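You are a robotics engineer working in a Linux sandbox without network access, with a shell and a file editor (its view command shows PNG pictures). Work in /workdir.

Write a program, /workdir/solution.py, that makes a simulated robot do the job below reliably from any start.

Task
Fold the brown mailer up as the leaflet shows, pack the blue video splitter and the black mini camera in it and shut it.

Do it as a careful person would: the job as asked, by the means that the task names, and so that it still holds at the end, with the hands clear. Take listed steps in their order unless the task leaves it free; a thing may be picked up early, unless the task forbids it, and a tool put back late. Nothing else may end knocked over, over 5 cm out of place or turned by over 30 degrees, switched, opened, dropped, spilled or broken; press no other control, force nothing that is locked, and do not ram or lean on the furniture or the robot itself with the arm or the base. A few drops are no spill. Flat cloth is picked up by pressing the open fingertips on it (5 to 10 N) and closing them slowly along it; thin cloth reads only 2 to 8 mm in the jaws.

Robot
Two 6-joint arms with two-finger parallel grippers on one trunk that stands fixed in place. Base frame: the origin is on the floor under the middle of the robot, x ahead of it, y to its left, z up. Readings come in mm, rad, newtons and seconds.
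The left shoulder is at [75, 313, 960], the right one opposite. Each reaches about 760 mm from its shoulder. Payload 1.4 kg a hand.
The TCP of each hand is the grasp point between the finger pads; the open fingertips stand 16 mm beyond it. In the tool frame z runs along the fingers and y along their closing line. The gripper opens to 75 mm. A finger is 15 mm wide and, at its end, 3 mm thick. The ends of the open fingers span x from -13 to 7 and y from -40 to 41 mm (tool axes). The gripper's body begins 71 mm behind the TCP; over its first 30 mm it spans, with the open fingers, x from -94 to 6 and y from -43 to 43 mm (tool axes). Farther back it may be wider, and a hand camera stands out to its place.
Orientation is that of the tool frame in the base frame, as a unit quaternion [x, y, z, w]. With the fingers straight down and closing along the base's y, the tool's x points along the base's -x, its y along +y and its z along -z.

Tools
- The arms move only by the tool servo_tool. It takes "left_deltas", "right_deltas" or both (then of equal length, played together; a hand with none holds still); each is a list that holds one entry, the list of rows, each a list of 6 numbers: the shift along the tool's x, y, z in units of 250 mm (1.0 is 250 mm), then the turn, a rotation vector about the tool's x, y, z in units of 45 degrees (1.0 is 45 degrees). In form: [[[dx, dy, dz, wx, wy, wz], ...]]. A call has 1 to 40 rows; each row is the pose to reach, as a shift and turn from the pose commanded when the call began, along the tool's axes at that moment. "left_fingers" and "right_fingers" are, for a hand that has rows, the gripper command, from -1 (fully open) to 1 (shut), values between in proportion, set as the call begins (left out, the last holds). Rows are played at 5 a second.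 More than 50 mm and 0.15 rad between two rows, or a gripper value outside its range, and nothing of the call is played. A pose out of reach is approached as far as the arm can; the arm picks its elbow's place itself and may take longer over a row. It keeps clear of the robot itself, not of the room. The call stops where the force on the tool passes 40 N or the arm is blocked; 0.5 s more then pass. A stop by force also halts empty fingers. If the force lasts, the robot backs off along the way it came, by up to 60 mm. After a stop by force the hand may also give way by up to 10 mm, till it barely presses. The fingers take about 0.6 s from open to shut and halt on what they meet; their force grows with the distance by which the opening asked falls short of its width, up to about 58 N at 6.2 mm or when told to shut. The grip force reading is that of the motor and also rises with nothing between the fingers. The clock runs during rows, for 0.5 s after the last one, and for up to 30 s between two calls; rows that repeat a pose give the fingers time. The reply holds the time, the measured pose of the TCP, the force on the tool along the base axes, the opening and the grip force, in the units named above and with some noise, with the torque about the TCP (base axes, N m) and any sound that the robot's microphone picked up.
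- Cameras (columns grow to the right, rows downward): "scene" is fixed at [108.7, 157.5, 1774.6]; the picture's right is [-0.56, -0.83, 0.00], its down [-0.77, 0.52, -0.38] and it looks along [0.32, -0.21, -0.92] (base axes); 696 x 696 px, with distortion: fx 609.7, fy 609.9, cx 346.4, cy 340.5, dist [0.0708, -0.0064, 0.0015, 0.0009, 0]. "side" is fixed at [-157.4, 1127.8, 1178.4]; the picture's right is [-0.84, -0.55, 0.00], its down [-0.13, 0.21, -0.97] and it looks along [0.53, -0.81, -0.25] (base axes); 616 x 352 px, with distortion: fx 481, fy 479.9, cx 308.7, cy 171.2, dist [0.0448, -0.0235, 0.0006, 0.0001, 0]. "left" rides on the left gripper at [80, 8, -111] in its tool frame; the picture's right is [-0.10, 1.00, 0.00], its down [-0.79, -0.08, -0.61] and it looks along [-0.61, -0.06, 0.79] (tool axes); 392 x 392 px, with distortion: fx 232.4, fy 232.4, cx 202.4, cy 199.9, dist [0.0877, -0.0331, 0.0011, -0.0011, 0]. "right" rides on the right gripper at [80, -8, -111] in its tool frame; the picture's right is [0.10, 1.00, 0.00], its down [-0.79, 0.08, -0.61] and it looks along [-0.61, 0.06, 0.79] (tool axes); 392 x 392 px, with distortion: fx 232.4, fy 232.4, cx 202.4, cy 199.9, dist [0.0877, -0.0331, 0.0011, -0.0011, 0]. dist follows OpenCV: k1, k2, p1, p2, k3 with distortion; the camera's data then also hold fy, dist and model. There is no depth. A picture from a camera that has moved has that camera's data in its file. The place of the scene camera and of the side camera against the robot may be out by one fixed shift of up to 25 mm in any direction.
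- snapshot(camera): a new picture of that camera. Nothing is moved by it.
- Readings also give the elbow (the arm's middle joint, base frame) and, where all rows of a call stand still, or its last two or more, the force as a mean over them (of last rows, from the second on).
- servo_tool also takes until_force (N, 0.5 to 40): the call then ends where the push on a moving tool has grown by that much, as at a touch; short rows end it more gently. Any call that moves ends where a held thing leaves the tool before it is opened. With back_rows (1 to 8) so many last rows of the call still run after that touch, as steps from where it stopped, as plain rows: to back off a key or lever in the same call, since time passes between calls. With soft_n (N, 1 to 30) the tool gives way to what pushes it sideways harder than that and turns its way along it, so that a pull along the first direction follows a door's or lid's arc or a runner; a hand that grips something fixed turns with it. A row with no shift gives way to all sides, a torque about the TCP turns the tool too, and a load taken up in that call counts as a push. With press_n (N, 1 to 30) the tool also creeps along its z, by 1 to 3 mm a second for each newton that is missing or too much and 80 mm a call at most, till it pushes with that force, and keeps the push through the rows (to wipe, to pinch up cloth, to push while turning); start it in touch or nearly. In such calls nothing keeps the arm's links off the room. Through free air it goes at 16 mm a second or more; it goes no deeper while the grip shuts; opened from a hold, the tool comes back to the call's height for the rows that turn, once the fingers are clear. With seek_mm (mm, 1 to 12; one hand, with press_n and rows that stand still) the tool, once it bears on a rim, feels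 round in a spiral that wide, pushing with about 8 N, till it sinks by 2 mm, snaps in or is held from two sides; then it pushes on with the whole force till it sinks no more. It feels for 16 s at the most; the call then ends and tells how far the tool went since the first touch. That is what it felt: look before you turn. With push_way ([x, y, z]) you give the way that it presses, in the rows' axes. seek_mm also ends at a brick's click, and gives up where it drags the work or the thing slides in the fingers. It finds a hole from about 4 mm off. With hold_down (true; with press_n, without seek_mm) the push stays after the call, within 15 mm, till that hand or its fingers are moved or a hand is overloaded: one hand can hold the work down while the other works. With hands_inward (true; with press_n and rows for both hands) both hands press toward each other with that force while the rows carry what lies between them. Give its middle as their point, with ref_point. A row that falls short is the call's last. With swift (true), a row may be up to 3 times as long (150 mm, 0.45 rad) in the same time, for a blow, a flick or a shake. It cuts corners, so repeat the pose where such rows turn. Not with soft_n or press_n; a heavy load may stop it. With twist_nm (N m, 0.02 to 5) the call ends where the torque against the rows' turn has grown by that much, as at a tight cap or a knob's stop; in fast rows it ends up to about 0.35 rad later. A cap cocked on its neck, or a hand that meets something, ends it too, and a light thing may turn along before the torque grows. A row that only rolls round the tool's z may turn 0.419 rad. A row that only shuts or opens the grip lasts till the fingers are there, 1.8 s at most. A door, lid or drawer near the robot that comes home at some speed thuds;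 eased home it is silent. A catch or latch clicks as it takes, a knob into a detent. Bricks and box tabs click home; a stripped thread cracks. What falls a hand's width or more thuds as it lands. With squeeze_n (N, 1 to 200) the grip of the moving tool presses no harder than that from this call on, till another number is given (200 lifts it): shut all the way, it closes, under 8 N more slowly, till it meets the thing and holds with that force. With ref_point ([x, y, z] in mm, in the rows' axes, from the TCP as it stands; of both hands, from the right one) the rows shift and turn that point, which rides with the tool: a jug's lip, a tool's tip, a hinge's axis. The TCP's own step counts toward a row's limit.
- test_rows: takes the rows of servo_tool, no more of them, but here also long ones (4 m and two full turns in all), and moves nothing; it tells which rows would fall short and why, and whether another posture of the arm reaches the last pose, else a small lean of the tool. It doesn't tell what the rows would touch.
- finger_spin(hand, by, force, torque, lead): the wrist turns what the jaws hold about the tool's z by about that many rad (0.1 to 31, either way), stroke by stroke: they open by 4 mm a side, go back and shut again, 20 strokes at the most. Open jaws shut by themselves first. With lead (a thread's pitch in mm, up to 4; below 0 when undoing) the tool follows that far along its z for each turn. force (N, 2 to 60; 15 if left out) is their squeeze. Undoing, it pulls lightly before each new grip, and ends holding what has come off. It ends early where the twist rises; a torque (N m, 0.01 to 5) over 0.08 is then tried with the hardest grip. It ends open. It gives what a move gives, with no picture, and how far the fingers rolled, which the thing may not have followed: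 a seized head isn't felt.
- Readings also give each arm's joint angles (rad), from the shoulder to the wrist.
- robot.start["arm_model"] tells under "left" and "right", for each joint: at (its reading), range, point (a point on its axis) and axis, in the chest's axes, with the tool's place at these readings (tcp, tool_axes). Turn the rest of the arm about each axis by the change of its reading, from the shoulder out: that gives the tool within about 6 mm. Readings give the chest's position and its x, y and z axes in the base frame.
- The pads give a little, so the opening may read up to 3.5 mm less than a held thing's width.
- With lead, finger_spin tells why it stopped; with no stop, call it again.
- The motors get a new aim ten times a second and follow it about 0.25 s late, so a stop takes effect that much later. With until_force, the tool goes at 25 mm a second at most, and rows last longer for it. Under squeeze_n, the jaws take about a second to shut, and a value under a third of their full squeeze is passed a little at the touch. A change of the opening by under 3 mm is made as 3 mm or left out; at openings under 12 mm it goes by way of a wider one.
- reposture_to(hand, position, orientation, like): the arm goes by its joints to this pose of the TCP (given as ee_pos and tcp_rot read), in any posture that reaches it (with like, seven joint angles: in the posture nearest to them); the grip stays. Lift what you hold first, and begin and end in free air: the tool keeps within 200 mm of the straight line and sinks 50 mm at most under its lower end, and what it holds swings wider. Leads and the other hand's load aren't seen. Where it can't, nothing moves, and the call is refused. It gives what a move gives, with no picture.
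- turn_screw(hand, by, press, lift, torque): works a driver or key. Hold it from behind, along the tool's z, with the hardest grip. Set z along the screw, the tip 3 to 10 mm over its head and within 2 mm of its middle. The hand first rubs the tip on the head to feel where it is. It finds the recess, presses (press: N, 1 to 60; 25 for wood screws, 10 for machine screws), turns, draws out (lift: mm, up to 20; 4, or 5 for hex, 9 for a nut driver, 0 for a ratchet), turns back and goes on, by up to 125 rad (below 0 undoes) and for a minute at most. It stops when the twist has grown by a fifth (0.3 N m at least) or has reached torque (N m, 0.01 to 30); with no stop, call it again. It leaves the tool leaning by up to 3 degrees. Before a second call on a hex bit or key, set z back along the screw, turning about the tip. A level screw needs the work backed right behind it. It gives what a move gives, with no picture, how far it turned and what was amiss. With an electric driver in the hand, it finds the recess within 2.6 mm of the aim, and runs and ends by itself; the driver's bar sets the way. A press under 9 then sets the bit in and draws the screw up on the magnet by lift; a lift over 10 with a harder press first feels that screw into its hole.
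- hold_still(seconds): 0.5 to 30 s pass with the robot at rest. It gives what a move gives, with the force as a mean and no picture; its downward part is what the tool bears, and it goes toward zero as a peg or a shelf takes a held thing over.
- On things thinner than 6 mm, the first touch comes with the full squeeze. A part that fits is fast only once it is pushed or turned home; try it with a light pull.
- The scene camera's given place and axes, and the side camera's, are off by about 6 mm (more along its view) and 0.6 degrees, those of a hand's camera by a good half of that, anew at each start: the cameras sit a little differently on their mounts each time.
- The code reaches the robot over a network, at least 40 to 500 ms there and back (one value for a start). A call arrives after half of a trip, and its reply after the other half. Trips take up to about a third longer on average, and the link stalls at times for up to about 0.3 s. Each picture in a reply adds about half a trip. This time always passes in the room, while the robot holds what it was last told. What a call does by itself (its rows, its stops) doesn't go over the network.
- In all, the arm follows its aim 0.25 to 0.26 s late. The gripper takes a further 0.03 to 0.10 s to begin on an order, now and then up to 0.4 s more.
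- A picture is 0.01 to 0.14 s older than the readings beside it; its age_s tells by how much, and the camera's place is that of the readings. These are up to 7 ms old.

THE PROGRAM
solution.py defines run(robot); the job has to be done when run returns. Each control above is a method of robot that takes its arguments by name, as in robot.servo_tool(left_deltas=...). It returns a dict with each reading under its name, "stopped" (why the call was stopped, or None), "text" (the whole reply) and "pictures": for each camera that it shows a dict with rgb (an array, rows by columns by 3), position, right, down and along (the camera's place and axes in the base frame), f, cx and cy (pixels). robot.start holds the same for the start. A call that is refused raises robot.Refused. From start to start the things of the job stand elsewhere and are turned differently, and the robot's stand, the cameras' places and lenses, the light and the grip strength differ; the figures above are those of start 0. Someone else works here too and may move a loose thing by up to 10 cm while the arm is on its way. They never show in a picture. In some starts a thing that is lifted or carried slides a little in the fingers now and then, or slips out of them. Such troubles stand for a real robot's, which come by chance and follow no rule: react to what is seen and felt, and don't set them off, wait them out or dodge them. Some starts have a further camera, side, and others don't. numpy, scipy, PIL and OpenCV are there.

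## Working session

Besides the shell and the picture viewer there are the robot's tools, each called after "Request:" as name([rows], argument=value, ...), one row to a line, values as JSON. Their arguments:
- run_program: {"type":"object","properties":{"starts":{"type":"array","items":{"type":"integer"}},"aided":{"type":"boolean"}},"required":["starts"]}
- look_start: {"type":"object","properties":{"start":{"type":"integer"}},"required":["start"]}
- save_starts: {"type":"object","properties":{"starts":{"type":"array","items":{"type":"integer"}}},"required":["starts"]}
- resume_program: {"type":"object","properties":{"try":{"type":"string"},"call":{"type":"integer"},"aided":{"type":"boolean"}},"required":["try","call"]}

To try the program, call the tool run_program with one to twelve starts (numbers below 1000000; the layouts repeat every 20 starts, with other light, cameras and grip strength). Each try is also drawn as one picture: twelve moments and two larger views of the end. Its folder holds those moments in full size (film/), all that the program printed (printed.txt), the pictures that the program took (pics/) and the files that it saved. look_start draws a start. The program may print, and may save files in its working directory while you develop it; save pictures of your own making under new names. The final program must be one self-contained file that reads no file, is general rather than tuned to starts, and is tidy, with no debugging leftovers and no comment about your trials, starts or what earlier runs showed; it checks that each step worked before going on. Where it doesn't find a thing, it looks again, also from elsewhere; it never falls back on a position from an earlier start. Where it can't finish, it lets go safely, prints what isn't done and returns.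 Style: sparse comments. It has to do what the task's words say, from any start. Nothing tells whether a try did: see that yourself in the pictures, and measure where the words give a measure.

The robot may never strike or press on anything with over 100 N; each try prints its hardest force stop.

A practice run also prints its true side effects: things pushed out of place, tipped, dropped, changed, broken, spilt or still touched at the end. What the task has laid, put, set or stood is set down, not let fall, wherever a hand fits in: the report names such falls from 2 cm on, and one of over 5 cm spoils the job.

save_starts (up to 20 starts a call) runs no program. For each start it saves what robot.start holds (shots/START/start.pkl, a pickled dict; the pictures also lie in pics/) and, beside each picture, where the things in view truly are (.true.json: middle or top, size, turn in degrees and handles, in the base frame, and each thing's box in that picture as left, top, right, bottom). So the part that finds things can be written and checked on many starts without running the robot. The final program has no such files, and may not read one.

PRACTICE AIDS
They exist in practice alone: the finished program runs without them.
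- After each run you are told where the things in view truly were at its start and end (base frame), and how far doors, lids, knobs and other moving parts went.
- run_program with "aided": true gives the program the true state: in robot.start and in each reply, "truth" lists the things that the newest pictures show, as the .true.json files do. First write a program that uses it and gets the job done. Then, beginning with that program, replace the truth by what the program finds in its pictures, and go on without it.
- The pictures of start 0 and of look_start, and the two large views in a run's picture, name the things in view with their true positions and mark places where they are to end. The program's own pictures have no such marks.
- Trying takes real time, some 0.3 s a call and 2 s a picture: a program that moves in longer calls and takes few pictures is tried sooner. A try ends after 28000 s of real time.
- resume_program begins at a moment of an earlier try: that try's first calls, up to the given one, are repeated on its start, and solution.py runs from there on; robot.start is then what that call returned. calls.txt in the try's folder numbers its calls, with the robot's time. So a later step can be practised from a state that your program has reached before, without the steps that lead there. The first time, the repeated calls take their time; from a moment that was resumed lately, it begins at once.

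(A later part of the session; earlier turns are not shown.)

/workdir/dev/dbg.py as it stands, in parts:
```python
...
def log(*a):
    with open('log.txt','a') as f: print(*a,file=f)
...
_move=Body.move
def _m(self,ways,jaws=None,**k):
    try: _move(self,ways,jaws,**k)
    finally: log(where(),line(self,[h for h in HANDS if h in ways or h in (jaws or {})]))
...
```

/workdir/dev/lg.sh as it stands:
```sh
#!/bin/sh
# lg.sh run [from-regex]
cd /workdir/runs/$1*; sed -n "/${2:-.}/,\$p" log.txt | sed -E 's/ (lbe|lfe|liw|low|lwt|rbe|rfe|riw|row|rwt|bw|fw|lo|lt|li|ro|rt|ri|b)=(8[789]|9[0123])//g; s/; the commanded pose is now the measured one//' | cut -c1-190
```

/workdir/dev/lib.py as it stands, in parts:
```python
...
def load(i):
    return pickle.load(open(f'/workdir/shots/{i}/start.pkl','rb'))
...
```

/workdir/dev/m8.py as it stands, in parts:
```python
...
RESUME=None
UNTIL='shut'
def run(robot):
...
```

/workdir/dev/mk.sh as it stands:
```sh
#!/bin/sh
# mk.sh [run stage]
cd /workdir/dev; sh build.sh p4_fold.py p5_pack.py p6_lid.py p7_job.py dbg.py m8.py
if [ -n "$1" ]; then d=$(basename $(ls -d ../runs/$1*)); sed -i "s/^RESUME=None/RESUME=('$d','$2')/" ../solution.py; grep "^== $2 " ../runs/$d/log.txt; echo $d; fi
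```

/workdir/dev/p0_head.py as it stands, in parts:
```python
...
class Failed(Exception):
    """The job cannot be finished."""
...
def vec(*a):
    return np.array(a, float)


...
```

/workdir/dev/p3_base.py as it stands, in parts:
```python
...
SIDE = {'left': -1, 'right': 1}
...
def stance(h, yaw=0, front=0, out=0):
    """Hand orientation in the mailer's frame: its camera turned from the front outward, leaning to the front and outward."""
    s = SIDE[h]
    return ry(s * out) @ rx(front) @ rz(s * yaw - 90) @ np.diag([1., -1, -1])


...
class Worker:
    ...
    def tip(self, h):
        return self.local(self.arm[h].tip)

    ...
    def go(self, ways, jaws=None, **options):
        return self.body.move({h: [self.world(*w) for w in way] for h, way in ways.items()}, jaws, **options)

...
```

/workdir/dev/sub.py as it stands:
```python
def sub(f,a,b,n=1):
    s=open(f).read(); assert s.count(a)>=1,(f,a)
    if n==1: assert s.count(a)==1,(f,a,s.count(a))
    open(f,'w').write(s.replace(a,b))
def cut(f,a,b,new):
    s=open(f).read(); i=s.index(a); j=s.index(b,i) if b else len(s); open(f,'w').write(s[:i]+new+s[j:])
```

```bash
cd /workdir/dev; diff old/p4_fold.py p4_fold.py | sed -n 1,200p | grep -n "" | tail -70
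```

```text
82:<             self.lift(h, foot, way, 141, O(0), 2.2, 1.2, (a, 68), 60)
83:---
84:>             self.lift(h, foot, way, 141, flat, 2.2, 1.2, (a, 68), 60)
85:228c238,239
86:<         rows = self.arc(foot, way, 141, np.linspace(a, 92, 8), O, 1.2, 17)
87:---
88:>         O = lambda a: stance(h, 0, np.interp(a, (20, 50), (30, 47)), np.interp(a, (50, 92), (12, 6)))
89:>         rows = self.arc(foot + 44 * V, way, 141, np.linspace(a, 92, 8), O, 1.2, 17)
90:230,232c241,242
91:<         self.go({h: [(start + 30 * Z, O(a)), (start, O(a))] + rows}, {h: 0}, step=22)
92:<         O, clicks = stance(h, 0, 25, 0), self.body.clicks
93:<         inner = lambda u, z, width, f=NONE: (vec((u + width / 2) * s, v, z), O, f)
94:---
95:>         self.go({h: [(start + 50 * Z - 20 * V, O(a)), (start + 25 * Z, O(a)), (start, O(a))] + rows}, {h: 0}, step=22)
96:>         inner = lambda u, z, width, f=NONE: (vec((u + width / 2) * s, 34, z), stance(h, 0, 47), f)
97:236d245
98:<         v, O = 34, stance(h, 0, 47, 0)
99:238,245c247,260
100:<         self.go({h: [inner(105, 31, 0)]}, {h: 0}, step=8, rest=3)
101:<         self.go({}, {h: 0}, rest=1, squeeze_n=6)
102:<         for rows in ([inner(105, 26, 0, -12 * Z), inner(105, 18, 0, -16 * Z)], [inner(105, 16, 0, -24 * Z)]):
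103:<             if self.body.clicks < clicks + 2:
104:<                 self.go({h: rows}, step=3, rest=3)
105:<         self.go({h: [(self.tip(h) + 4 * Z, O)]})
106:<         self.go({h: [inner(105, 32, 0)]}, {h: 30}, squeeze_n=200, rest=1)
107:<         self.go({h: [self.side_pose(h, 0)]}, step=20)
108:---
109:>         home = self.body.clicks + 2
110:>         for _ in range(3):
111:>             self.go({h: [inner(105, 31, 0)]}, {h: 0}, step=8, rest=3)
112:>             self.go({}, {h: 0}, rest=1, squeeze_n=6)
113:>             for rows in ([inner(105, 26, 0, -12 * Z), inner(105, 18, 0, -16 * Z)], [inner(105, 16, 0, np.r_[-23 * Z, 460 * U])]):
114:>                 if self.body.clicks < home:
115:>                     self.go({h: rows}, step=3, rest=3)
116:>             self.go({h: [(self.tip(h) + 4 * Z, stance(h, 0, 47))]})
117:>             self.go({h: [inner(105, 32, 0)]}, {h: 30}, squeeze_n=200, rest=1)
118:>             if self.body.clicks >= home:
119:>                 break
120:>         else:
121:>             raise Failed(f'lock the {h} wall')
122:>         self.go({h: [self.side_pose(h)]}, step=20)
123:247c262
124:<         return self.body.clicks >= clicks + 2
125:---
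126:>         return True
127:249,251c264,265
128:<     def side_pose(self, h, back):
129:<         O = stance(h, 0, 42)
130:<         return vec(105 * SIDE[h], -8, 50) - back * O[:, 2], O
131:---
132:>     def side_pose(self, h, up=0):
133:>         return vec(105 * SIDE[h], -8 - .3 * up, 50 + up), stance(h, 0, 42)
134:254c268
135:<         self.insist('the left wall is not locked', lambda: self.side_wall('left'), 'left', tries=2)
136:---
137:>         self.insist('the left wall is not locked', lambda: self.side_wall('left'), 'left', tries=3)
138:256c270
139:<         self.go({'left': [(*self.side_pose('left', 0), -10 * Z)]})
140:---
141:>         self.go({'left': [(*self.side_pose('left'), -10 * Z)]})
142:258,259c272,273
143:<         self.insist('the right wall is not locked', lambda: self.side_wall('right'), 'right', tries=2)
144:<         self.go({'left': [self.side_pose('left', 0)]})
145:---
146:>         self.insist('the right wall is not locked', lambda: self.side_wall('right'), 'right', tries=3)
147:>         self.go({'left': [self.side_pose('left')]})
148:261c275
149:<         self.go({h: [self.side_pose(h, 90)] for h in HANDS})
150:---
151:>         self.go({h: [self.side_pose(h, 65)] for h in HANDS})
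```

```bash
cd /workdir/dev; ls ../runs | tail -45 | tr '\n' ' '; for d in $(ls -d ../runs/02[6-9]* ../runs/03[01]*); do if grep -q "^side_wall:" $d/log.txt; then echo "== $d"; grep -E "^side_wall:(1[5-9]|2[0-9]|3[0-1]) |click" $d/log.txt | sed -E 's/ (lbe|lfe|low|rbe|rfe|row|bw|fw|l)=[-0-9]*//g; s/@.*//' | cut -c1-110 | head -13; fi; done | head -120
```

```text
014_start19 014_start20 014_start39 015_start0 015_start2 015_start4 016_start0 016_start13 017_start13 018_start13 019_start13 020_start13 021_start13 022_start13 023_start13 024_start13 025_start13 026_start13 027_start13 028_start13 029_start0 029_start1 029_start11 029_start4 030_start109 030_start131 030_start156 030_start177 030_start20 030_start41 030_start62 030_start84 031_start0 032_start200 032_start201 032_start202 032_start204 032_start206 032_start207 032_start209 032_start211 032_start213 032_start214 032_start217 032_start219 == ../runs/030_start131
== ../runs/030_start156
side_wall:15 #134 255s L -106,-10,127 e2,2,1 F-2,-3,-1 w0/38 liw=6 lwt=7 
side_wall:18 #135 257s L -77,-7,101 e5,5,3 F-3,-1,2 w0/38 liw=13 lwt=35 
side_wall:19 #136 258s L -94,-7,99 e14,5,4 F2,3,1 w60/0 liw=10 lwt=50 
side_wall:20 #137 260s L -99,-14,35 e1,-2,-3 F0,0,3 w60/0 liw=49 lwt=90 
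side_wall:22 #138 262s L -96,22,26 e5,-12,-7 F0,-1,2 w42/1 liw=62 lwt=89 
side_wall:23 #139 264s L -104,27,27 e1,-7,-4 F2,-2,3 w8/54 liw=110 lwt=70 
side_wall:24 #140 265s L -105,27,27 e0,-7,-4 F1,-4,3 w9/9 liw=110 lwt=70 
   TEXT ['heard: click, click']
side_wall:27 #141 267s L -105,21,12 e-0,-13,-6 F2,-3,24 w10/5 liw=94 lwt=86 
side_wall:28 #142 269s L -102,25,21 e3,4,5 F-0,3,1 w10/6 liw=93 lwt=87 
side_wall:29 #143 270s L -103,35,33 e2,1,1 F0,0,-2 w30/0 liw=93 lwt=87 
side_wall:30 #144 271s L -104,-8,51 e1,-0,1 F0,3,-2 w30/0 liw=93 lwt=87 
side_wall:15 #155 295s R 104,-10,126 e-4,2,1 F5,-2,-1 w0/41 liw=94 lwt=87 riw=6 rwt=7 
== ../runs/030_start177
side_wall:15 #136 274s L -105,-12,125 e3,0,-1 F-3,-3,-1 w0/40 liw=6 lwt=7 
side_wall:18 #137 276s L -77,-8,100 e5,4,2 F-2,-1,2 w0/40 liw=13 lwt=35 
side_wall:19 #138 277s L -95,-9,99 e13,3,4 F2,2,2 w60/0 liw=11 lwt=48 
side_wall:20 #139 279s L -97,-14,35 e3,-2,-3 F-1,-0,4 w60/0 liw=47 lwt=92 
side_wall:22 #140 281s L -97,26,29 e4,-8,-4 F-1,-2,2 w42/0 liw=54 lwt=92 
side_wall:23 #141 283s L -104,31,31 e1,-3,-0 F-1,-3,2 w9/52 liw=112 lwt=68 
side_wall:24 #142 284s L -104,31,31 e1,-3,-0 F-1,-1,3 w10/8 liw=112 lwt=68 
side_wall:27 #143 287s L -107,23,9 e-2,-11,-9 F-1,1,16 w10/6 liw=105 lwt=76 
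side_wall:27 #144 288s L -107,22,8 e-2,-12,-8 F1,2,17 w10/6 liw=104 lwt=76 
side_wall:28 #145 289s L -107,22,8 e-0,0,-4 F1,2,18 w10/6 liw=104 lwt=76 
side_wall:29 #146 290s L -103,18,4 e2,-16,-28 F6,1,7 w30/0 liw=103 lwt=76 
side_wall:30 #147 291s L -108,1,2 e-3,9,-48 F4,5,5 w30/0 liw=103 lwt=76 
side_wall:15 #150 299s L -95,-8,153 e13,4,27 F-2,-1,-1 w0/38 liw=105 lwt=74 
== ../runs/030_start20
side_wall:15 #134 288s L -105,-10,127 e3,2,2 F-1,-1,1 w0/44 liw=6 lwt=7 
side_wall:18 #135 290s L -79,-8,99 e3,4,1 F-2,2,3 w0/44 liw=13 lwt=35 
side_wall:19 #136 292s L -97,-9,98 e11,3,3 F0,2,2 w60/0 liw=10 lwt=48 
side_wall:20 #137 294s L -98,-16,35 e2,-4,-3 F0,0,3 w60/0 liw=42 lwt=94 
side_wall:22 #138 296s L -93,25,25 e8,-9,-8 F2,-1,2 w42/1 liw=54 lwt=94 
side_wall:23 #139 298s L -105,30,28 e0,-4,-3 F0,-2,3 w8/58 liw=112 lwt=68 
side_wall:24 #140 299s L -105,30,28 e0,-4,-3 F1,-1,2 w9/9 liw=112 lwt=68 
   TEXT ['heard: click, click']
side_wall:27 #141 302s L -104,20,11 e1,-14,-7 F0,-2,24 w9/5 liw=90 lwt=90 
side_wall:28 #142 304s L -103,25,20 e0,5,5 F-1,3,-1 w9/6 liw=90 lwt=90 
side_wall:29 #143 305s L -104,35,34 e1,1,2 F1,0,-1 w30/0 liw=90 lwt=89 
side_wall:30 #144 307s L -105,-8,50 e-0,-0,-0 F-0,3,-2 w30/0 liw=90 lwt=89 
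side_wall:15 #155 333s R 104,-10,127 e-4,2,2 F4,-3,-0 w0/45 liw=91 lwt=89 riw=6 rwt=7 
== ../runs/030_start62
side_wall:15 #122 234s L -104,-12,124 e4,0,-1 F-2,-4,-0 w0/42 liw=6 lwt=7 
side_wall:18 #123 235s L -75,-10,100 e7,2,2 F-2,-2,4 w0/42 liw=14 lwt=39 
side_wall:19 #124 236s L -96,-9,99 e12,3,4 F1,2,1 w60/0 liw=10 lwt=49 
side_wall:20 #125 238s L -97,-13,38 e3,-1,-0 F-0,1,3 w60/1 liw=37 lwt=96 
side_wall:22 #126 240s L -91,24,28 e10,-10,-5 F1,-1,3 w43/1 liw=45 lwt=98 
side_wall:23 #127 242s L -104,31,30 e1,-3,-1 F-0,-0,2 w8/54 liw=112 lwt=68 
side_wall:24 #128 243s L -104,32,30 e1,-2,-1 F1,-2,2 w9/9 liw=112 lwt=68 
   TEXT ['heard: click, click']
side_wall:27 #129 246s L -107,23,13 e-2,-11,-5 F-1,-2,24 w10/4 liw=90 lwt=90 
side_wall:28 #130 247s L -103,26,20 e4,3,3 F-1,3,-1 w10/4 liw=90 lwt=90 
side_wall:29 #131 248s L -105,34,34 e-0,-0,2 F0,-1,-1 w30/0 liw=90 lwt=90 
side_wall:30 #132 250s L -104,-11,49 e1,-3,-1 F1,-0,-2 w30/0 liw=90 lwt=90 
== ../runs/030_start84
side_wall:15 #148 270s L -105,-11,125 e3,1,-0 F-2,-1,-1 w0/42 liw=6 lwt=7 
side_wall:18 #149 272s L -77,-9,100 e5,3,2 F-2,-0,2 w0/43 liw=13 lwt=35 
side_wall:19 #150 273s L -95,-9,99 e13,3,4 F2,2,2 w60/0 liw=11 lwt=49 
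side_wall:20 #151 275s L -97,-14,35 e3,-2,-3 F1,2,2 w60/0 liw=47 lwt=90 
side_wall:22 #152 277s L -94,23,25 e7,-11,-8 F0,-2,2 w42/1 liw=60 lwt=90 
side_wall:23 #153 278s L -105,28,27 e0,-6,-4 F1,-2,4 w8/56 liw=112 lwt=68 
side_wall:24 #154 280s L -105,28,27 e0,-6,-4 F1,-2,3 w9/9 liw=112 lwt=68 
   TEXT ['heard: click, click']
side_wall:27 #155 282s L -106,22,13 e-1,-12,-5 F0,-2,25 w9/5 liw=92 lwt=89 
side_wall:28 #156 284s L -104,25,20 e2,3,3 F-1,3,-0 w9/6 liw=92 lwt=89 
side_wall:29 #157 285s L -103,36,35 e2,2,3 F1,-1,-2 w30/0 liw=91 lwt=88 
side_wall:30 #158 286s L -104,-8,50 e1,-0,-0 F3,2,-3 w30/0 liw=91 lwt=88 
side_wall:15 #169 309s R 104,-10,127 e-4,2,2 F5,-2,-1 w0/39 liw=92 lwt=88 riw=6 rwt=7 grep: ../runs/031_start0/log.txt: No such file or directory
```

```bash
cd /workdir/dev; for s in 200 204 206 214 217 219 202; do echo "=== $s"; grep -E "^side_wall:(2[0148]|29) |click" ../runs/032_start$s/log.txt | sed -E 's/ (lbe|lfe|low|rbe|rfe|row|bw|fw|l)=[-0-9]*//g; s/@.*//' | cut -c1-120 | head -16; done
```

```text
=== 200
side_wall:20 #173 316s L -98,30,34 e2,-4,-4 F-1,-0,4 w60/0 liw=56 lwt=86 
side_wall:21 #174 317s L -97,31,31 e4,-3,-2 F0,-1,3 w42/0 liw=61 lwt=88 
side_wall:24 #175 318s L -104,35,32 e1,1,1 F1,0,3 w8/58 liw=112 lwt=68 
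side_wall:28 #177 322s L -105,29,15 e0,-5,-3 F-1,-3,24 w9/4 liw=110 lwt=70 
   TEXT ['heard: click, click']
side_wall:28 #178 324s L -106,24,10 e-1,-10,-6 F1,-1,29 w10/6 liw=99 lwt=81 
side_wall:29 #179 326s L -103,34,22 e3,9,8 F-2,3,4 w10/7 liw=97 lwt=84 
side_wall:20 #196 357s R 96,31,35 e-4,-3,-3 F1,-1,4 w60/0 liw=97 lwt=83 riw=39 rwt=98 
side_wall:21 #197 358s R 94,33,35 e-7,-1,2 F-1,1,2 w42/0 liw=97 lwt=83 riw=44 rwt=98 
side_wall:24 #198 360s R 100,37,36 e-5,3,5 F2,-2,4 w13/58 liw=97 lwt=83 riw=99 rwt=73 
   TEXT ['heard: click, click', 'stopped in row 2 (right hand): the held thing left the tool; the commanded pose is now 
=== 204
side_wall:20 #155 264s L -97,29,32 e3,-5,-6 F1,-0,3 w60/0 liw=59 lwt=83 
side_wall:21 #156 265s L -96,31,30 e5,-3,-3 F0,-1,3 w42/0 liw=66 lwt=84 
side_wall:24 #157 266s L -105,34,31 e-0,0,-0 F1,0,3 w8/56 liw=110 lwt=70 
   TEXT ['heard: click, click']
side_wall:28 #159 270s L -107,26,14 e-2,-8,-4 F0,-3,24 w9/5 liw=90 lwt=90 
side_wall:29 #160 271s L -104,30,21 e3,4,3 F0,3,-1 w9/6 liw=90 lwt=90 
side_wall:20 #177 301s R 96,29,34 e-4,-5,-4 F-0,0,2 w60/0 liw=90 lwt=90 riw=42 rwt=98 
side_wall:21 #178 302s R 94,32,33 e-7,-2,-0 F1,-1,1 w42/1 liw=90 lwt=90 riw=48 rwt=98 
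side_wall:24 #179 304s R 102,36,34 e-3,2,3 F-2,-0,4 w8/56 liw=90 lwt=90 riw=112 rwt=68 
   TEXT ['heard: click, click']
side_wall:28 #181 307s R 104,27,15 e-1,-7,-3 F-0,-1,20 w9/6 liw=90 lwt=90 riw=92 rwt=88 
side_wall:29 #182 308s R 101,28,22 e-3,1,2 F-2,3,-4 w9/6 liw=90 lwt=90 riw=92 rwt=88 
=== 206
side_wall:20 #160 309s L -98,30,34 e2,-4,-4 F-1,-0,2 w60/0 liw=62 lwt=80 
side_wall:21 #161 310s L -97,32,32 e4,-2,-1 F1,0,1 w42/1 liw=69 lwt=81 
side_wall:24 #162 312s L -104,36,33 e0,0,0 F-1,-0,-0 w8/57 liw=108 lwt=72 
side_wall:20 #172 331s L -109,17,22 e-9,-17,-16 F0,-0,2 w60/0 liw=108 lwt=71 
side_wall:21 #173 332s L -104,26,26 e-3,-8,-7 F0,-1,2 w42/0 liw=108 lwt=71 
side_wall:24 #174 334s L -101,28,27 e4,-6,-4 F3,-1,2 w8/57 liw=108 lwt=72 
   TEXT ['heard: click, click']
side_wall:28 #176 338s L -103,23,15 e2,-11,-3 F-1,-3,26 w9/5 liw=99 lwt=81 
side_wall:29 #177 339s L -99,27,23 e4,4,4 F0,3,0 w9/6 liw=97 lwt=84 
side_wall:20 #194 372s R 94,29,35 e-6,-5,-3 F-1,0,4 w60/0 liw=98 lwt=83 riw=40 rwt=98 
side_wall:21 #195 373s R 94,32,34 e-7,-2,1 F-2,-1,2 w42/0 liw=98 lwt=83 riw=46 rwt=98 
side_wall:24 #196 375s R 102,37,35 e-3,3,4 F-1,-1,3 w8/57 liw=98 lwt=83 riw=113 rwt=67 
   TEXT ['heard: click, click']
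side_wall:28 #198 379s R 102,27,16 e-3,-7,-2 F-1,-2,20 w9/6 liw=98 lwt=83 riw=93 rwt=87 
side_wall:29 #199 380s R 101,28,22 e-2,1,2 F0,2,-1 w9/6 liw=98 lwt=83 riw=93 rwt=87 
=== 214
side_wall:20 #156 311s L -96,28,31 e4,-6,-7 F-0,0,3 w60/0 liw=49 lwt=92 
side_wall:21 #157 312s L -96,30,29 e5,-4,-4 F0,-1,3 w42/0 liw=55 lwt=93 
side_wall:24 #158 314s L -104,35,31 e1,1,0 F0,-1,3 w8/55 liw=112 lwt=68 
   TEXT ['heard: click, click']
side_wall:28 #160 318s L -105,27,14 e-0,-7,-4 F-0,-3,23 w10/6 liw=90 lwt=90 
side_wall:29 #161 320s L -104,30,21 e1,4,3 F0,1,0 w10/6 liw=90 lwt=90 
side_wall:20 #178 355s R 95,29,34 e-5,-5,-4 F0,-1,4 w60/0 liw=91 lwt=89 riw=39 rwt=98 
side_wall:21 #179 356s R 93,31,34 e-8,-3,1 F0,-2,2 w42/0 liw=91 lwt=89 riw=43 rwt=98 
side_wall:24 #180 358s R 104,37,34 e-1,3,3 F-1,0,1 w9/55 liw=91 lwt=89 riw=108 rwt=72 
   TEXT ['heard: click, click']
side_wall:28 #182 362s R 107,29,17 e2,-5,-1 F0,-2,20 w10/5 liw=92 lwt=89 riw=91 rwt=90 
side_wall:29 #183 364s R 103,31,21 e-4,2,0 F-5,4,-2 w10/6 liw=92 lwt=89 riw=90 rwt=90 
=== 217
side_wall:20 #160 294s L -99,28,33 e1,-6,-5 F1,-1,2 w60/0 liw=66 lwt=77 
side_wall:21 #161 295s L -97,30,30 e4,-4,-3 F0,-0,3 w42/1 liw=74 lwt=77 
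side_wall:24 #162 296s L -105,32,30 e-0,-2,-1 F1,-1,4 w8/52 liw=112 lwt=68 
side_wall:28 #164 300s L -108,25,15 e-3,-9,-3 F1,-2,24 w9/10 liw=102 lwt=79 
   TEXT ['heard: click, click']
side_wall:28 #165 301s L -108,22,10 e-3,-12,-6 F0,-0,29 w9/10 liw=94 lwt=86 
side_wall:29 #166 303s L -103,31,22 e5,9,8 F1,4,1 w10/6 liw=92 lwt=89 
side_wall:20 #183 334s R 98,26,29 e-2,-8,-9 F0,-1,2 w60/0 liw=92 lwt=88 riw=45 rwt=98 
side_wall:21 #184 335s R 95,30,30 e-6,-4,-3 F-1,-0,3 w42/0 liw=92 lwt=88 riw=48 rwt=98 
side_wall:24 #185 337s R 103,35,32 e-2,1,1 F-1,1,3 w8/52 liw=92 lwt=88 riw=111 rwt=69 
   TEXT ['heard: click, click']
side_wall:28 #187 340s R 106,27,16 e1,-7,-2 F-0,-2,23 w9/6 liw=92 lwt=88 riw=92 rwt=88 
side_wall:29 #188 342s R 102,29,22 e-4,2,2 F1,2,1 w9/6 liw=92 lwt=88 riw=91 rwt=89 
=== 219
side_wall:20 #148 261s L -98,28,32 e2,-6,-6 F-0,1,4 w60/1 liw=70 lwt=72 
side_wall:21 #149 262s L -96,31,30 e5,-3,-3 F0,-1,3 w42/1 liw=78 lwt=71 
side_wall:24 #150 263s L -105,33,29 e0,-1,-2 F-1,-2,2 w8/51 liw=111 lwt=69 
side_wall:28 #152 267s L -106,26,16 e-1,-8,-2 F-2,-2,23 w9/9 liw=111 lwt=69 
side_wall:28 #153 268s L -109,23,11 e-4,-11,-5 F-1,-2,30 w9/9 liw=108 lwt=72 
side_wall:29 #154 270s L -104,32,23 e5,9,7 F1,4,1 w10/5 liw=104 lwt=76 
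side_wall:24 #156 273s L -105,36,33 e-0,2,2 F-1,-3,2 w9/52 liw=105 lwt=76 
   TEXT ['heard: click, click']
side_wall:28 #158 276s L -107,28,15 e-2,-6,-3 F1,-2,24 w9/8 liw=100 lwt=80 
side_wall:29 #159 278s L -103,34,21 e4,6,2 F1,5,-1 w9/9 liw=99 lwt=81 
side_wall:20 #176 308s R 99,27,30 e-1,-7,-8 F-2,-0,2 w60/0 liw=100 lwt=80 riw=46 rwt=98 
side_wall:21 #177 309s R 96,29,31 e-5,-5,-2 F-1,-1,2 w42/0 liw=100 lwt=80 riw=51 rwt=98 
side_wall:24 #178 311s R 103,34,34 e-2,0,3 F-1,-0,2 w8/51 liw=100 lwt=80 riw=111 rwt=69 
   TEXT ['heard: click, click']
side_wall:28 #180 314s R 103,26,15 e-2,-8,-3 F0,-2,21 w9/4 liw=100 lwt=80 riw=90 rwt=90 
side_wall:29 #181 316s R 100,31,23 e-3,4,4 F0,2,-0 w10/6 liw=100 lwt=80 riw=90 rwt=90 
=== 202
side_wall:20 #154 321s L -97,30,33 e3,-4,-5 F-0,-0,3 w61/0 liw=44 lwt=95 
side_wall:21 #155 322s L -96,32,30 e5,-2,-3 F2,-1,2 w43/1 liw=50 lwt=97 
side_wall:24 #156 324s L -104,37,31 e1,3,0 F0,-0,2 w9/54 liw=111 lwt=69 
   TEXT ['heard: click, click']
side_wall:28 #158 328s L -106,30,16 e-1,-4,-2 F-2,-2,22 w9/5 liw=91 lwt=89 
side_wall:29 #159 330s L -103,34,20 e3,4,0 F1,3,0 w10/6 liw=90 lwt=90 
side_wall:20 #176 366s R 98,28,31 e-2,-6,-7 F1,-2,4 w60/0 liw=91 lwt=89 riw=46 rwt=98 
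side_wall:21 #177 367s R 95,29,31 e-6,-5,-2 F-1,-2,3 w42/0 liw=91 lwt=89 riw=49 rwt=98 
side_wall:24 #178 369s R 101,34,33 e-4,-0,2 F-1,2,2 w9/54 liw=91 lwt=90 riw=105 rwt=76 
   TEXT ['heard: click, click']
side_wall:28 #180 373s R 103,24,11 e-2,-10,-7 F-2,-0,18 w9/5 liw=91 lwt=90 riw=91 rwt=89 
side_wall:29 #181 374s R 100,30,22 e-3,5,7 F0,4,2 w10/6 liw=91 lwt=90 riw=91 rwt=90 
```

```bash
cd /workdir/dev; for s in 030_start62 030_start20 030_start177 032_start202 032_start214 032_start204 032_start209 032_start217 032_start219 032_start211 032_start213 032_start201; do echo "=== $s"; grep -E "^side_wall:(19|20|2[3-4]|27|28) .*s L " ../runs/$s/log.txt | head -4 | sed -E 's/ (rbe|rfe|row|l)=[-0-9]*//g; s/@.*//; s/side_wall//' | cut -c1-130 ; done; python3 - <<'E'
import pickle
R=pickle.load(open('/workdir/runs/032_start201/log.pkl','rb'))
r=[x for x in R if x['n']==151][0]
t=r['r']['truth']; t=t['things'] if isinstance(t,dict) else t
for k in t[:30]:
    if 'left' in k['name'] or k['name']=='brown mailer': print(k)
E
```

```text
=== 030_start62
:19 #124 236s L -96,-9,99 e12,3,4 F1,2,1 w60/0 lbe=90 lfe=94 liw=10 low=90 lwt=49 
:20 #125 238s L -97,-13,38 e3,-1,-0 F-0,1,3 w60/1 fw=86 lbe=90 lfe=92 liw=37 low=90 lwt=96 
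:23 #127 242s L -104,31,30 e1,-3,-1 F-0,-0,2 w8/54 lbe=90 lfe=90 liw=112 low=90 lwt=68 
:24 #128 243s L -104,32,30 e1,-2,-1 F1,-2,2 w9/9 lbe=90 lfe=90 liw=112 low=90 lwt=68 
=== 030_start20
:19 #136 292s L -97,-9,98 e11,3,3 F0,2,2 w60/0 lbe=94 lfe=95 liw=10 low=91 lwt=48 
:20 #137 294s L -98,-16,35 e2,-4,-3 F0,0,3 w60/0 fw=86 lbe=90 lfe=91 liw=42 low=89 lwt=94 
:23 #139 298s L -105,30,28 e0,-4,-3 F0,-2,3 w8/58 lbe=90 lfe=90 liw=112 low=90 lwt=68 
:24 #140 299s L -105,30,28 e0,-4,-3 F1,-1,2 w9/9 lbe=90 lfe=90 liw=112 low=90 lwt=68 
=== 030_start177
:19 #138 277s L -95,-9,99 e13,3,4 F2,2,2 w60/0 lbe=90 lfe=93 liw=11 low=90 lwt=48 
:20 #139 279s L -97,-14,35 e3,-2,-3 F-1,-0,4 w60/0 fw=84 lbe=90 lfe=90 liw=47 low=89 lwt=92 
:23 #141 283s L -104,31,31 e1,-3,-0 F-1,-3,2 w9/52 lbe=90 lfe=90 liw=112 low=90 lwt=68 
:24 #142 284s L -104,31,31 e1,-3,-0 F-1,-1,3 w10/8 lbe=90 lfe=90 liw=112 low=90 lwt=68 
=== 032_start202
:19 #153 319s L -97,38,99 e11,4,4 F2,2,1 w60/0 lbe=90 lfe=94 liw=10 low=90 lwt=51 
:20 #154 321s L -97,30,33 e3,-4,-5 F-0,-0,3 w61/0 bw=90 lbe=90 lfe=92 liw=44 low=90 lwt=95 
:24 #156 324s L -104,37,31 e1,3,0 F0,-0,2 w9/54 bw=90 lbe=90 lfe=90 liw=111 low=90 lwt=69 
:28 #158 328s L -106,30,16 e-1,-4,-2 F-2,-2,22 w9/5 lbe=90 lfe=90 liw=91 low=90 lwt=89 
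=== 032_start214
:19 #155 309s L -99,37,99 e9,3,4 F0,2,1 w60/0 lbe=90 lfe=94 liw=11 low=90 lwt=50 
:20 #156 311s L -96,28,31 e4,-6,-7 F-0,0,3 w60/0 bw=90 lbe=90 lfe=92 liw=49 low=90 lwt=92 
:24 #158 314s L -104,35,31 e1,1,0 F0,-1,3 w8/55 lbe=90 lfe=90 liw=112 low=90 lwt=68 
:28 #160 318s L -105,27,14 e-0,-7,-4 F-0,-3,23 w10/6 lbe=90 lfe=90 liw=90 low=90 lwt=90 
=== 032_start204
:19 #154 262s L -98,35,100 e10,1,5 F1,1,0 w60/0 lbe=90 lfe=93 liw=10 low=90 lwt=51 
:20 #155 264s L -97,29,32 e3,-5,-6 F1,-0,3 w60/0 bw=89 lbe=90 lfe=90 liw=59 low=89 lwt=83 
:24 #157 266s L -105,34,31 e-0,0,-0 F1,0,3 w8/56 lbe=90 lfe=90 liw=110 low=90 lwt=70 
:28 #159 270s L -107,26,14 e-2,-8,-4 F0,-3,24 w9/5 lbe=90 lfe=90 liw=90 low=90 lwt=90 
=== 032_start209
:19 #147 282s L -95,37,100 e13,3,5 F2,2,1 w60/0 lbe=91 lfe=93 liw=10 low=90 lwt=50 
:20 #148 284s L -98,30,33 e2,-4,-5 F1,-0,4 w60/0 bw=90 lbe=91 lfe=91 liw=58 low=89 lwt=84 
:24 #150 287s L -104,36,32 e1,2,1 F-0,-2,2 w9/58 lbe=90 lfe=90 liw=109 low=90 lwt=71 
:28 #152 290s L -106,28,16 e-1,-6,-2 F-0,-0,19 w9/4 lbe=90 lfe=90 liw=98 low=90 lwt=82 
=== 032_start217
:19 #159 292s L -98,37,98 e10,3,3 F1,2,1 w60/0 lbe=90 lfe=93 liw=11 low=90 lwt=51 
:20 #160 294s L -99,28,33 e1,-6,-5 F1,-1,2 w60/0 lbe=90 lfe=91 liw=66 low=89 lwt=77 
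:24 #162 296s L -105,32,30 e-0,-2,-1 F1,-1,4 w8/52 lbe=90 lfe=90 liw=112 low=90 lwt=68 
:28 #164 300s L -108,25,15 e-3,-9,-3 F1,-2,24 w9/10 lbe=90 lfe=90 liw=102 low=90 lwt=79 
=== 032_start219
:19 #147 259s L -98,36,100 e10,2,5 F1,2,0 w60/0 lbe=90 lfe=93 liw=10 low=90 lwt=50 
:20 #148 261s L -98,28,32 e2,-6,-6 F-0,1,4 w60/1 bw=89 lbe=90 lfe=89 liw=70 low=88 lwt=72 
:24 #150 263s L -105,33,29 e0,-1,-2 F-1,-2,2 w8/51 lbe=90 lfe=90 liw=111 low=90 lwt=69 
:28 #152 267s L -106,26,16 e-1,-8,-2 F-2,-2,23 w9/9 lbe=90 lfe=90 liw=111 low=90 lwt=69 
=== 032_start211
:19 #164 341s L -98,35,99 e10,1,4 F-1,1,0 w60/0 lbe=93 lfe=94 liw=10 low=90 lwt=51 
:20 #165 343s L -98,29,32 e2,-5,-6 F2,1,4 w60/0 lbe=93 lfe=91 liw=72 low=89 lwt=73 
:24 #167 346s L -105,32,28 e-0,-2,-3 F0,-2,4 w8/56 lbe=90 lfe=90 liw=111 low=90 lwt=69 
:28 #169 350s L -105,25,14 e0,-9,-4 F0,-1,23 w9/4 lbe=90 lfe=90 liw=113 low=90 lwt=67 
=== 032_start213
:19 #147 274s L -95,37,102 e13,3,7 F1,2,1 w60/0 lbe=92 lfe=92 liw=10 low=90 lwt=49 
:20 #148 276s L -99,29,31 e1,-5,-7 F-0,-0,4 w61/0 lbe=92 lfe=89 liw=78 low=88 lwt=67 
:24 #150 279s L -105,33,29 e0,-1,-2 F1,-2,2 w8/59 lbe=90 lfe=90 liw=114 low=90 lwt=66 
:28 #152 282s L -104,25,15 e1,-9,-3 F0,-1,22 w9/4 lbe=90 lfe=90 liw=118 low=90 lwt=62 
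=== 032_start201
:19 #150 257s L -105,38,99 e3,4,4 F-1,3,0 w60/0 lbe=91 lfe=90 liw=12 low=90 lwt=43 
:20 #151 259s L -99,28,32 e1,-6,-6 F-0,1,3 w60/1 lbe=91 lfe=89 liw=87 low=88 lwt=57 
:24 #153 261s L -106,30,29 e-1,-4,-2 F1,-1,4 w8/52 lbe=90 lfe=90 liw=122 low=90 lwt=57 
:28 #155 264s L -107,25,17 e-2,-9,-1 F-0,-2,24 w9/4 lbe=90 lfe=90 liw=118 low=90 lwt=62 
{'name': 'brown mailer', 'centre': [417.0, 31.0, 741.0], 'size': [216.0, 118.0, 3.0], 'yaw': -88.0, 'tilt': 0, 'foot_top_z': [740.0, 743.0]}
{'name': 'brown mailer left back ear', 'centre': [446.0, 137.0, 774.0], 'handles': [[425.0, 136.0, 771.0]], 'moves': 'turns', 'axis': [0.01, 0.0, 1.0], 'pivot': [472.0, 138.0, 776.0], 'now': 90.7, 'shut_open': [90.0, 0.0]}
{'name': 'brown mailer left outer wall', 'centre': [413.0, 141.0, 776.0], 'moves': 'turns', 'axis': [1.0, 0.04, 0.0], 'pivot': [413.0, 139.0, 742.0], 'now': 87.9, 'shut_open': [90.0, 0.0]}
{'name': 'brown mailer left inner wall', 'centre': [413.0, 116.0, 787.0], 'handles': [[414.0, 100.0, 766.0]], 'moves': 'turns', 'axis': [1.0, 0.04, 0.0], 'pivot': [413.0, 136.0, 813.0], 'now': 87.2, 'shut_open': [90.0, 0.0]}
{'name': 'brown mailer left wall top', 'centre': [413.0, 139.0, 811.0], 'moves': 'turns', 'axis': [1.0, 0.04, 0.0], 'pivot': [413.0, 142.0, 809.0], 'now': 57.4, 'shut_open': [90.0, 0.0]}
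{'name': 'brown mailer left front ear', 'centre': [375.0, 135.0, 778.0], 'handles': [[396.0, 136.0, 777.0]], 'moves': 'turns', 'axis': [0.15, 0.01, -0.99], 'pivot': [349.0, 134.0, 776.0], 'now': 89.1, 'shut_open': [90.0, 0.0]}
{'name': 'brown mailer left lid wing', 'centre': [473.0, 156.0, 867.0], 'handles': [[473.0, 181.0, 879.0]], 'moves': 'turns', 'axis': [0.02, 0.0, 1.0], 'pivot': [474.0, 130.0, 865.0], 'now': -1.2, 'shut_open': [90.0, 0.0]}
```

```bash
cd /workdir/dev; cat sub.py; cp p*.py old/; python3 - <<'E'
from sub import *
cut('p4_fold.py',"        home = self.body.clicks + 2\n","        self.go({h: [self.side_pose(h)]}, step=20)\n","""        self.lock(h)
""")
sub('p4_fold.py',"    def side_pose(self, h, up=0):","""    def lock(self, h):
        \"\"\"Pinches the doubled wall lightly and pushes it down with the gripper's body until both tabs click.\"\"\"
        at = lambda z, force=0: (vec(105 * SIDE[h], 34, z), stance(h, 0, 50), np.r_[-force * Z, 45 * force * U])
        home = self.body.clicks + 2
        for _ in range(5):
            with suppress(Upset):
                self.go({h: [at(32)]}, {h: 0}, step=8, rest=3)
                self.go({}, {h: 0}, rest=1, squeeze_n=6)
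                for rows in ([at(26, 12), at(21, 19)], [at(19, 26)]):
                    if self.body.clicks < home:
                        self.go({h: rows}, step=3, rest=3)
            self.go({h: [(self.tip(h) + 4 * Z, at(0)[1])]})
            self.go({h: [at(33)]}, {h: 30}, squeeze_n=200, rest=1)
            if self.body.clicks >= home:
                return
        raise Failed(f'lock the {h} wall')

    def side_pose(self, h, up=0):""")
sub('dbg.py',"def _m(self,ways,jaws=None,**k):\n    try: _move(self,ways,jaws,**k)","def _m(self,ways,jaws=None,*a,**k):\n    try: _move(self,ways,jaws,*a,**k)")
sub('m8.py',"UNTIL='shut'","UNTIL='sides'")
E
sed -n '/def side_wall(/,/def side_pose/p' p4_fold.py | tail -32; sh mk.sh 032_start213 sides; grep "^== sides" ../runs/032_start2{01,11,19}/log.txt
```

```text
def sub(f,a,b,n=1):
    s=open(f).read(); assert s.count(a)>=1,(f,a)
    if n==1: assert s.count(a)==1,(f,a,s.count(a))
    open(f,'w').write(s.replace(a,b))
def cut(f,a,b,new):
    s=open(f).read(); i=s.index(a); j=s.index(b,i) if b else len(s); open(f,'w').write(s[:i]+new+s[j:])
        O = lambda a: stance(h, 0, np.interp(a, (20, 50), (30, 47)), np.interp(a, (50, 92), (12, 6)))
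        rows = self.arc(foot + 44 * V, way, 141, np.linspace(a, 92, 8), O, 1.2, 17)
        start = rows[0][0] + 14 * way
        self.go({h: [(start + 50 * Z - 20 * V, O(a)), (start + 25 * Z, O(a)), (start, O(a))] + rows}, {h: 0}, step=22)
        inner = lambda u, z, width, f=NONE: (vec((u + width / 2) * s, 34, z), stance(h, 0, 47), f)
        self.go({h: [inner(92, 110, 0, -2 * way), inner(82, 98, 0, -2 * way - Z)]}, step=12)
        self.go({h: [inner(78, 95, 60, -2 * way - Z)]}, {h: 60}, step=12, rest=1)
        self.go({h: [inner(77, 74, 60, -way - 4 * Z), inner(72, 55, 60, -4 * Z), inner(70, 38, 60, -3 * Z)]}, step=12)
        self.go({h: [inner(80, 33, 42, -Z)]}, {h: 42}, step=12, rest=1)
        self.lock(h)
        self.go({h: [self.side_pose(h)]}, step=20)
        self.belief.expect({h + name: 90 for name in (' outer', ' top', ' inner', ' front ear', ' back ear')}, 2)
        return True

    def lock(self, h):
        """Pinches the doubled wall lightly and pushes it down with the gripper's body until both tabs click."""
        at = lambda z, force=0: (vec(105 * SIDE[h], 34, z), stance(h, 0, 50), np.r_[-force * Z, 45 * force * U])
        home = self.body.clicks + 2
        for _ in range(5):
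            with suppress(Upset):
                self.go({h: [at(32)]}, {h: 0}, step=8, rest=3)
                self.go({}, {h: 0}, rest=1, squeeze_n=6)
                for rows in ([at(26, 12), at(21, 19)], [at(19, 26)]):
                    if self.body.clicks < home:
                        self.go({h: rows}, step=3, rest=3)
            self.go({h: [(self.tip(h) + 4 * Z, at(0)[1])]})
            self.go({h: [at(33)]}, {h: 30}, squeeze_n=200, rest=1)
            if self.body.clicks >= home:
                return
        raise Failed(f'lock the {h} wall')

    def side_pose(self, h, up=0):
== sides call 138 wall 590
032_start213
../runs/032_start201/log.txt:== sides call 141 wall 558
../runs/032_start211/log.txt:== sides call 155 wall 692
../runs/032_start219/log.txt:== sides call 138 wall 575
```

Request:
resume_program(try="032_start213", call=138, aided=true)

```text
start 213: the program ran to its end; ended at 337 s after 46 calls; force stops 0; side effects: none; picture: runs/033_start213/film.png
truly, at the start (base frame, mm): brown mailer middle [376.0, 4.0, 741.0], turned -97.0 degrees; blue video splitter middle [643.0, -294.0, 750.0], turned -82.0 degrees; brown mailer inside top [380.0, 3.0, 743.0], turned -97.0 degrees; black mini camera middle [660.0, 191.0, 751.0], turned 100.0 degrees; folded work shorts middle [408.0, 428.0, 764.0], turned -89.0 degrees; folded work shorts middle [402.0, 419.0, 748.0], turned -91.0 degrees; top tool cabinet drawer middle [551.0, -750.0, 872.0], slid to 0.0 (shut 0.0, open 375.0); brown mailer left inner wall middle [403.0, 219.0, 741.0], turned to 0.0 degrees (shut 90.0, open 0.0); second tool cabinet drawer middle [551.0, -750.0, 779.0], slid to 0.0 (shut 0.0, open 375.0); brown mailer left wall top middle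 [398.0, 182.0, 741.0], turned to 0.0 degrees (shut 90.0, open 0.0); brown mailer right inner wall middle [348.0, -211.0, 741.0], turned to 0.0 degrees (shut 90.0, open 0.0); brown mailer left front ear middle [301.0, 146.0, 741.0], turned to -0.0 degrees (shut 90.0, open 0.0); brown mailer left outer wall middle [394.0, 145.0, 741.0], turned to -0.0 degrees (shut 90.0, open 0.0); brown mailer right wall top middle [353.0, -175.0, 741.0], turned to 0.0 degrees (shut 90.0, open 0.0); third tool cabinet drawer middle [551.0, -750.0, 685.0], slid to 0.0 (shut 0.0, open 375.0); brown mailer right outer wall middle [358.0, -137.0, 741.0], turned to -0.0 degrees (shut 90.0, open 0.0)
truly, at the end (base frame, mm): brown mailer middle [410.0, -4.0, 782.0], turned -91.0 degrees; blue video splitter middle [643.0, -294.0, 750.0], turned -82.0 degrees; brown mailer inside top [413.0, -4.0, 780.0], turned -91.0 degrees; black mini camera middle [531.0, 205.0, 751.0], turned 66.0 degrees; folded work shorts middle [408.0, 428.0, 764.0], turned -89.0 degrees; folded work shorts middle [402.0, 419.0, 748.0], turned -91.0 degrees; brown mailer right inner wall middle [424.0, -218.0, 800.0], turned to 0.0 degrees (shut 90.0, open 0.0); brown mailer right wall top middle [418.0, -182.0, 794.0], turned to 0.1 degrees (shut 90.0, open 0.0); brown mailer right outer wall middle [413.0, -146.0, 788.0], turned to 13.0 degrees (shut 90.0, open 0.0); brown mailer left wall top middle [450.0, 146.0, 823.0], turned to 36.7 degrees (shut 90.0, open 0.0); brown mailer right front ear middle [406.0, -108.0, 834.0], turned to 91.1 degrees (shut 90.0, open 0.0)
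truly, parts that move: top tool cabinet drawer slides from 0 (shut) to 375 (open) mm: 0 at the start, 0 to 0 on the way, 0 at the end; brown mailer left inner wall turns from 90 (shut) to 0 (open) degrees: 0 at the start, 0 to 120 on the way, 65.6 at the end; second tool cabinet drawer slides from 0 (shut) to 375 (open) mm: 0 at the start, 0 to 0 on the way, 0 at the end; brown mailer left wall top turns from 90 (shut) to 0 (open) degrees: 0 at the start, 0 to 74.4 on the way, 36.7 at the end; brown mailer right inner wall turns from 90 (shut) to 0 (open) degrees: 0 at the start, 0 to 0 on the way, 0 at the end; brown mailer left front ear turns from 90 (shut) to 0 (open) degrees: -0 at the start, -57 to 172 on the way, 89.4 at the end; brown mailer left outer wall turns from 90 (shut) to 0 (open) degrees: -0 at the start, -0 to 90.4 on the way, 51.4 at the end; brown mailer right wall top turns from 90 (shut) to 0 (open) degrees: 0 at the start, -0.1 to 0.1 on the way, 0.1 at the end
Stopped at: lock the left wall. Not done: lock the side walls
```

```bash
cd /workdir/dev; sh lg.sh 033 "^side_wall:20" | cut -c1-150 | head -42; python3 - <<'E'
import pickle,numpy as np
from lib import *
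E
cat cam.py; ls ../runs/033_start213/film
```

```text
side_wall:20 #148 276s L -98,29,31 e2,-5,-7 F0,0,2 w60/0 liw=77 lwt=67 row=16 @423,-5,-91
side_wall:21 #149 277s L -97,31,31 e4,-3,-2 F0,-1,3 w42/0 liw=84 lwt=66 row=16 @423,-5,-91
lock:6 #150 279s L -103,31,30 e2,-3,-2 F-0,1,4 w8/59 liw=114 lwt=66 row=16 @423,-5,-91
lock:7 #151 280s L -103,31,30 e2,-3,-2 F1,-0,3 w10/9 liw=113 lwt=65 row=16 @423,-5,-91
lock:10 #152 282s L -104,24,18 e1,-10,-3 F-1,-2,24 w9/5 liw=117 lwt=63 row=16 @423,-5,-91
lock:10 #153 284s L -105,21,12 e-0,-13,-7 F-0,-1,30 w9/4 liw=115 lwt=65 row=16 @423,-5,-91
lock:11 #154 286s L -102,31,28 e3,10,13 F0,3,2 w9/6 liw=115 lwt=65 row=16 @423,-5,-91
lock:12 #155 287s L -101,34,32 e4,-0,-1 F0,-1,-3 w30/0 liw=104 lwt=56 row=16 @423,-5,-91
lock:6 #156 288s L -105,34,32 e-0,0,-0 F-1,-3,-0 w8/59 liw=120 lwt=60 row=16 @423,-5,-92
lock:7 #157 290s L -105,35,31 e-0,1,-1 F-1,-3,-0 w9/10 liw=120 lwt=60 row=16 @423,-5,-92
lock:10 #158 292s L -104,29,19 e1,-5,-2 F-0,-2,22 w9/7 liw=115 lwt=65 row=16 @423,-5,-92
lock:10 #159 294s L -106,24,12 e-1,-10,-7 F1,-1,28 w9/7 liw=114 lwt=66 row=16 @423,-5,-92
lock:11 #160 295s L -102,34,28 e4,10,12 F0,5,1 w9/8 liw=112 lwt=68 row=16 @423,-5,-92
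lock:12 #161 296s L -99,36,34 e6,2,1 F1,-0,-3 w30/1 liw=102 lwt=56 row=16 @423,-5,-92
lock:6 #162 298s L -105,36,33 e0,2,1 F-0,-1,1 w8/59 liw=120 lwt=60 row=16 @423,-5,-92
lock:7 #163 299s L -105,36,33 e0,2,1 F0,-1,2 w9/10 liw=120 lwt=60 row=16 @423,-5,-92
lock:10 #164 301s L -104,31,19 e1,-3,-2 F-0,-2,25 w9/7 liw=112 lwt=67 row=16 @423,-5,-92
lock:10 #165 303s L -106,26,12 e-1,-8,-7 F1,-1,27 w9/7 liw=112 lwt=68 row=16 @423,-5,-92
lock:11 #166 305s L -102,35,27 e4,9,11 F-1,3,6 w9/7 liw=110 lwt=70 row=16 @423,-5,-92
lock:12 #167 306s L -100,36,35 e5,2,2 F1,-1,-2 w30/0 liw=103 lwt=55 row=16 @423,-5,-92
lock:6 #168 308s L -105,36,34 e0,2,2 F-1,-2,1 w8/59 liw=120 lwt=60 row=16 @423,-5,-92
lock:7 #169 309s L -105,36,34 e0,2,2 F-1,-1,0 w9/10 liw=120 lwt=60 row=16 @423,-5,-92
lock:10 #170 311s L -104,29,19 e1,-5,-2 F-0,-1,22 w9/6 liw=111 lwt=69 row=16 @423,-5,-92
lock:10 #171 313s L -106,24,11 e-1,-10,-8 F1,-1,28 w9/6 liw=110 lwt=71 row=16 @423,-5,-92
lock:11 #172 314s L -102,34,27 e3,10,11 F1,2,7 w9/7 liw=108 lwt=72 row=16 @423,-5,-92
lock:12 #173 316s L -100,35,34 e5,1,1 F2,-1,-1 w30/0 liw=100 lwt=58 row=16 @423,-5,-92
lock:6 #174 317s L -105,36,32 e0,2,0 F0,-2,2 w8/59 liw=118 lwt=62 row=16 @423,-5,-92
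lock:7 #175 318s L -105,36,32 e0,2,0 F-1,-2,1 w9/10 liw=118 lwt=62 row=16 @423,-5,-92
lock:10 #176 320s L -105,29,18 e0,-5,-3 F1,-2,22 w9/6 liw=110 lwt=70 row=16 @423,-5,-92
lock:10 #177 322s L -106,25,11 e-1,-9,-8 F1,-2,26 w9/7 liw=108 lwt=72 row=16 @423,-5,-92
lock:11 #178 324s L -102,35,26 e4,9,11 F0,4,7 w9/7 liw=106 lwt=74 row=16 @423,-5,-92
lock:12 #179 326s L -106,32,32 e-1,-2,-1 F0,0,-2 w30/0 liw=106 lwt=73 row=16 @423,-5,-92
FAILED
== fail call 179 wall 593
  UPSET ('left', 'right')
back_off:5 #180 327s L -105,32,33 e1,-0,1 F1,1,0 w38/0 | R 112,19,16 e4,-4,-8 F0,-1,-1 w30/0 liw=101 lwt=59 row=12 @410,0,-99
back_off:6 #181 329s L -105,9,50 e1,-1,-2 F0,1,-2 w38/1 | R 109,2,45 e-0,-0,-1 F-1,3,-2 w30/0 lwt=48 rbe=84 row=12 @399,11,-93
back_off:7 #182 330s L -105,9,141 e1,-1,1 F-1,1,-1 w38/0 | R 109,2,141 e-0,0,1 F1,-0,-1 w30/0 bw=46 fw=81 lbe=82 liw=66 low=52 lwt=37 rbe=82 row=13 @4
route:10 #183 333s L -472,-219,245 e0,-1,-0 F2,-1,-2 w75/0 bw=47 fw=81 l=0 liw=66 low=51 rbe=82 row=13 @410,-4,-91 tilt 43
route:10 #184 336s R 467,-201,244 e-0,-1,-1 F-1,-1,-1 w75/0 lwt=37 row=13 @410,-4,-91 tilt 43
== end call 184 wall 605
import pickle,sys,numpy as np
from scipy.spatial.transform import Rotation as Rot
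for spec in sys.argv[1:]:
    st,ns=spec.split(':'); R=pickle.load(open(f'/workdir/runs/{st}/log.pkl','rb'))
    for e in R:
        if str(e['n']) in ns.split(',') and 'left_ee_pos' in e['r']:
            o=[]
            for h in('left','right'):
                r=e['r']; M=Rot.from_quat(r[h+'_tcp_rot']).as_matrix(); p=np.array(r[h+'_ee_pos'])
                o.append(f"{h[0]} tip {np.round(p+M@(0,0,16))} lean {np.degrees(np.arccos(-M[2,2])):.0f} cam {np.round(p+M@(92,0,-120))} wrist {np.round(p+M@(-44,0,-166))} q4 {r[h+'_joint angles'][4]:.2f}")
            print(st[-3:],e['n'],' | '.join(o))
00_0s.png
01_17s.png
02_42s.png
03_65s.png
04_88s.png
05_108s.png
06_136s.png
07_168s.png
08_198s.png
09_235s.png
10_293s.png
11_337s.png
```

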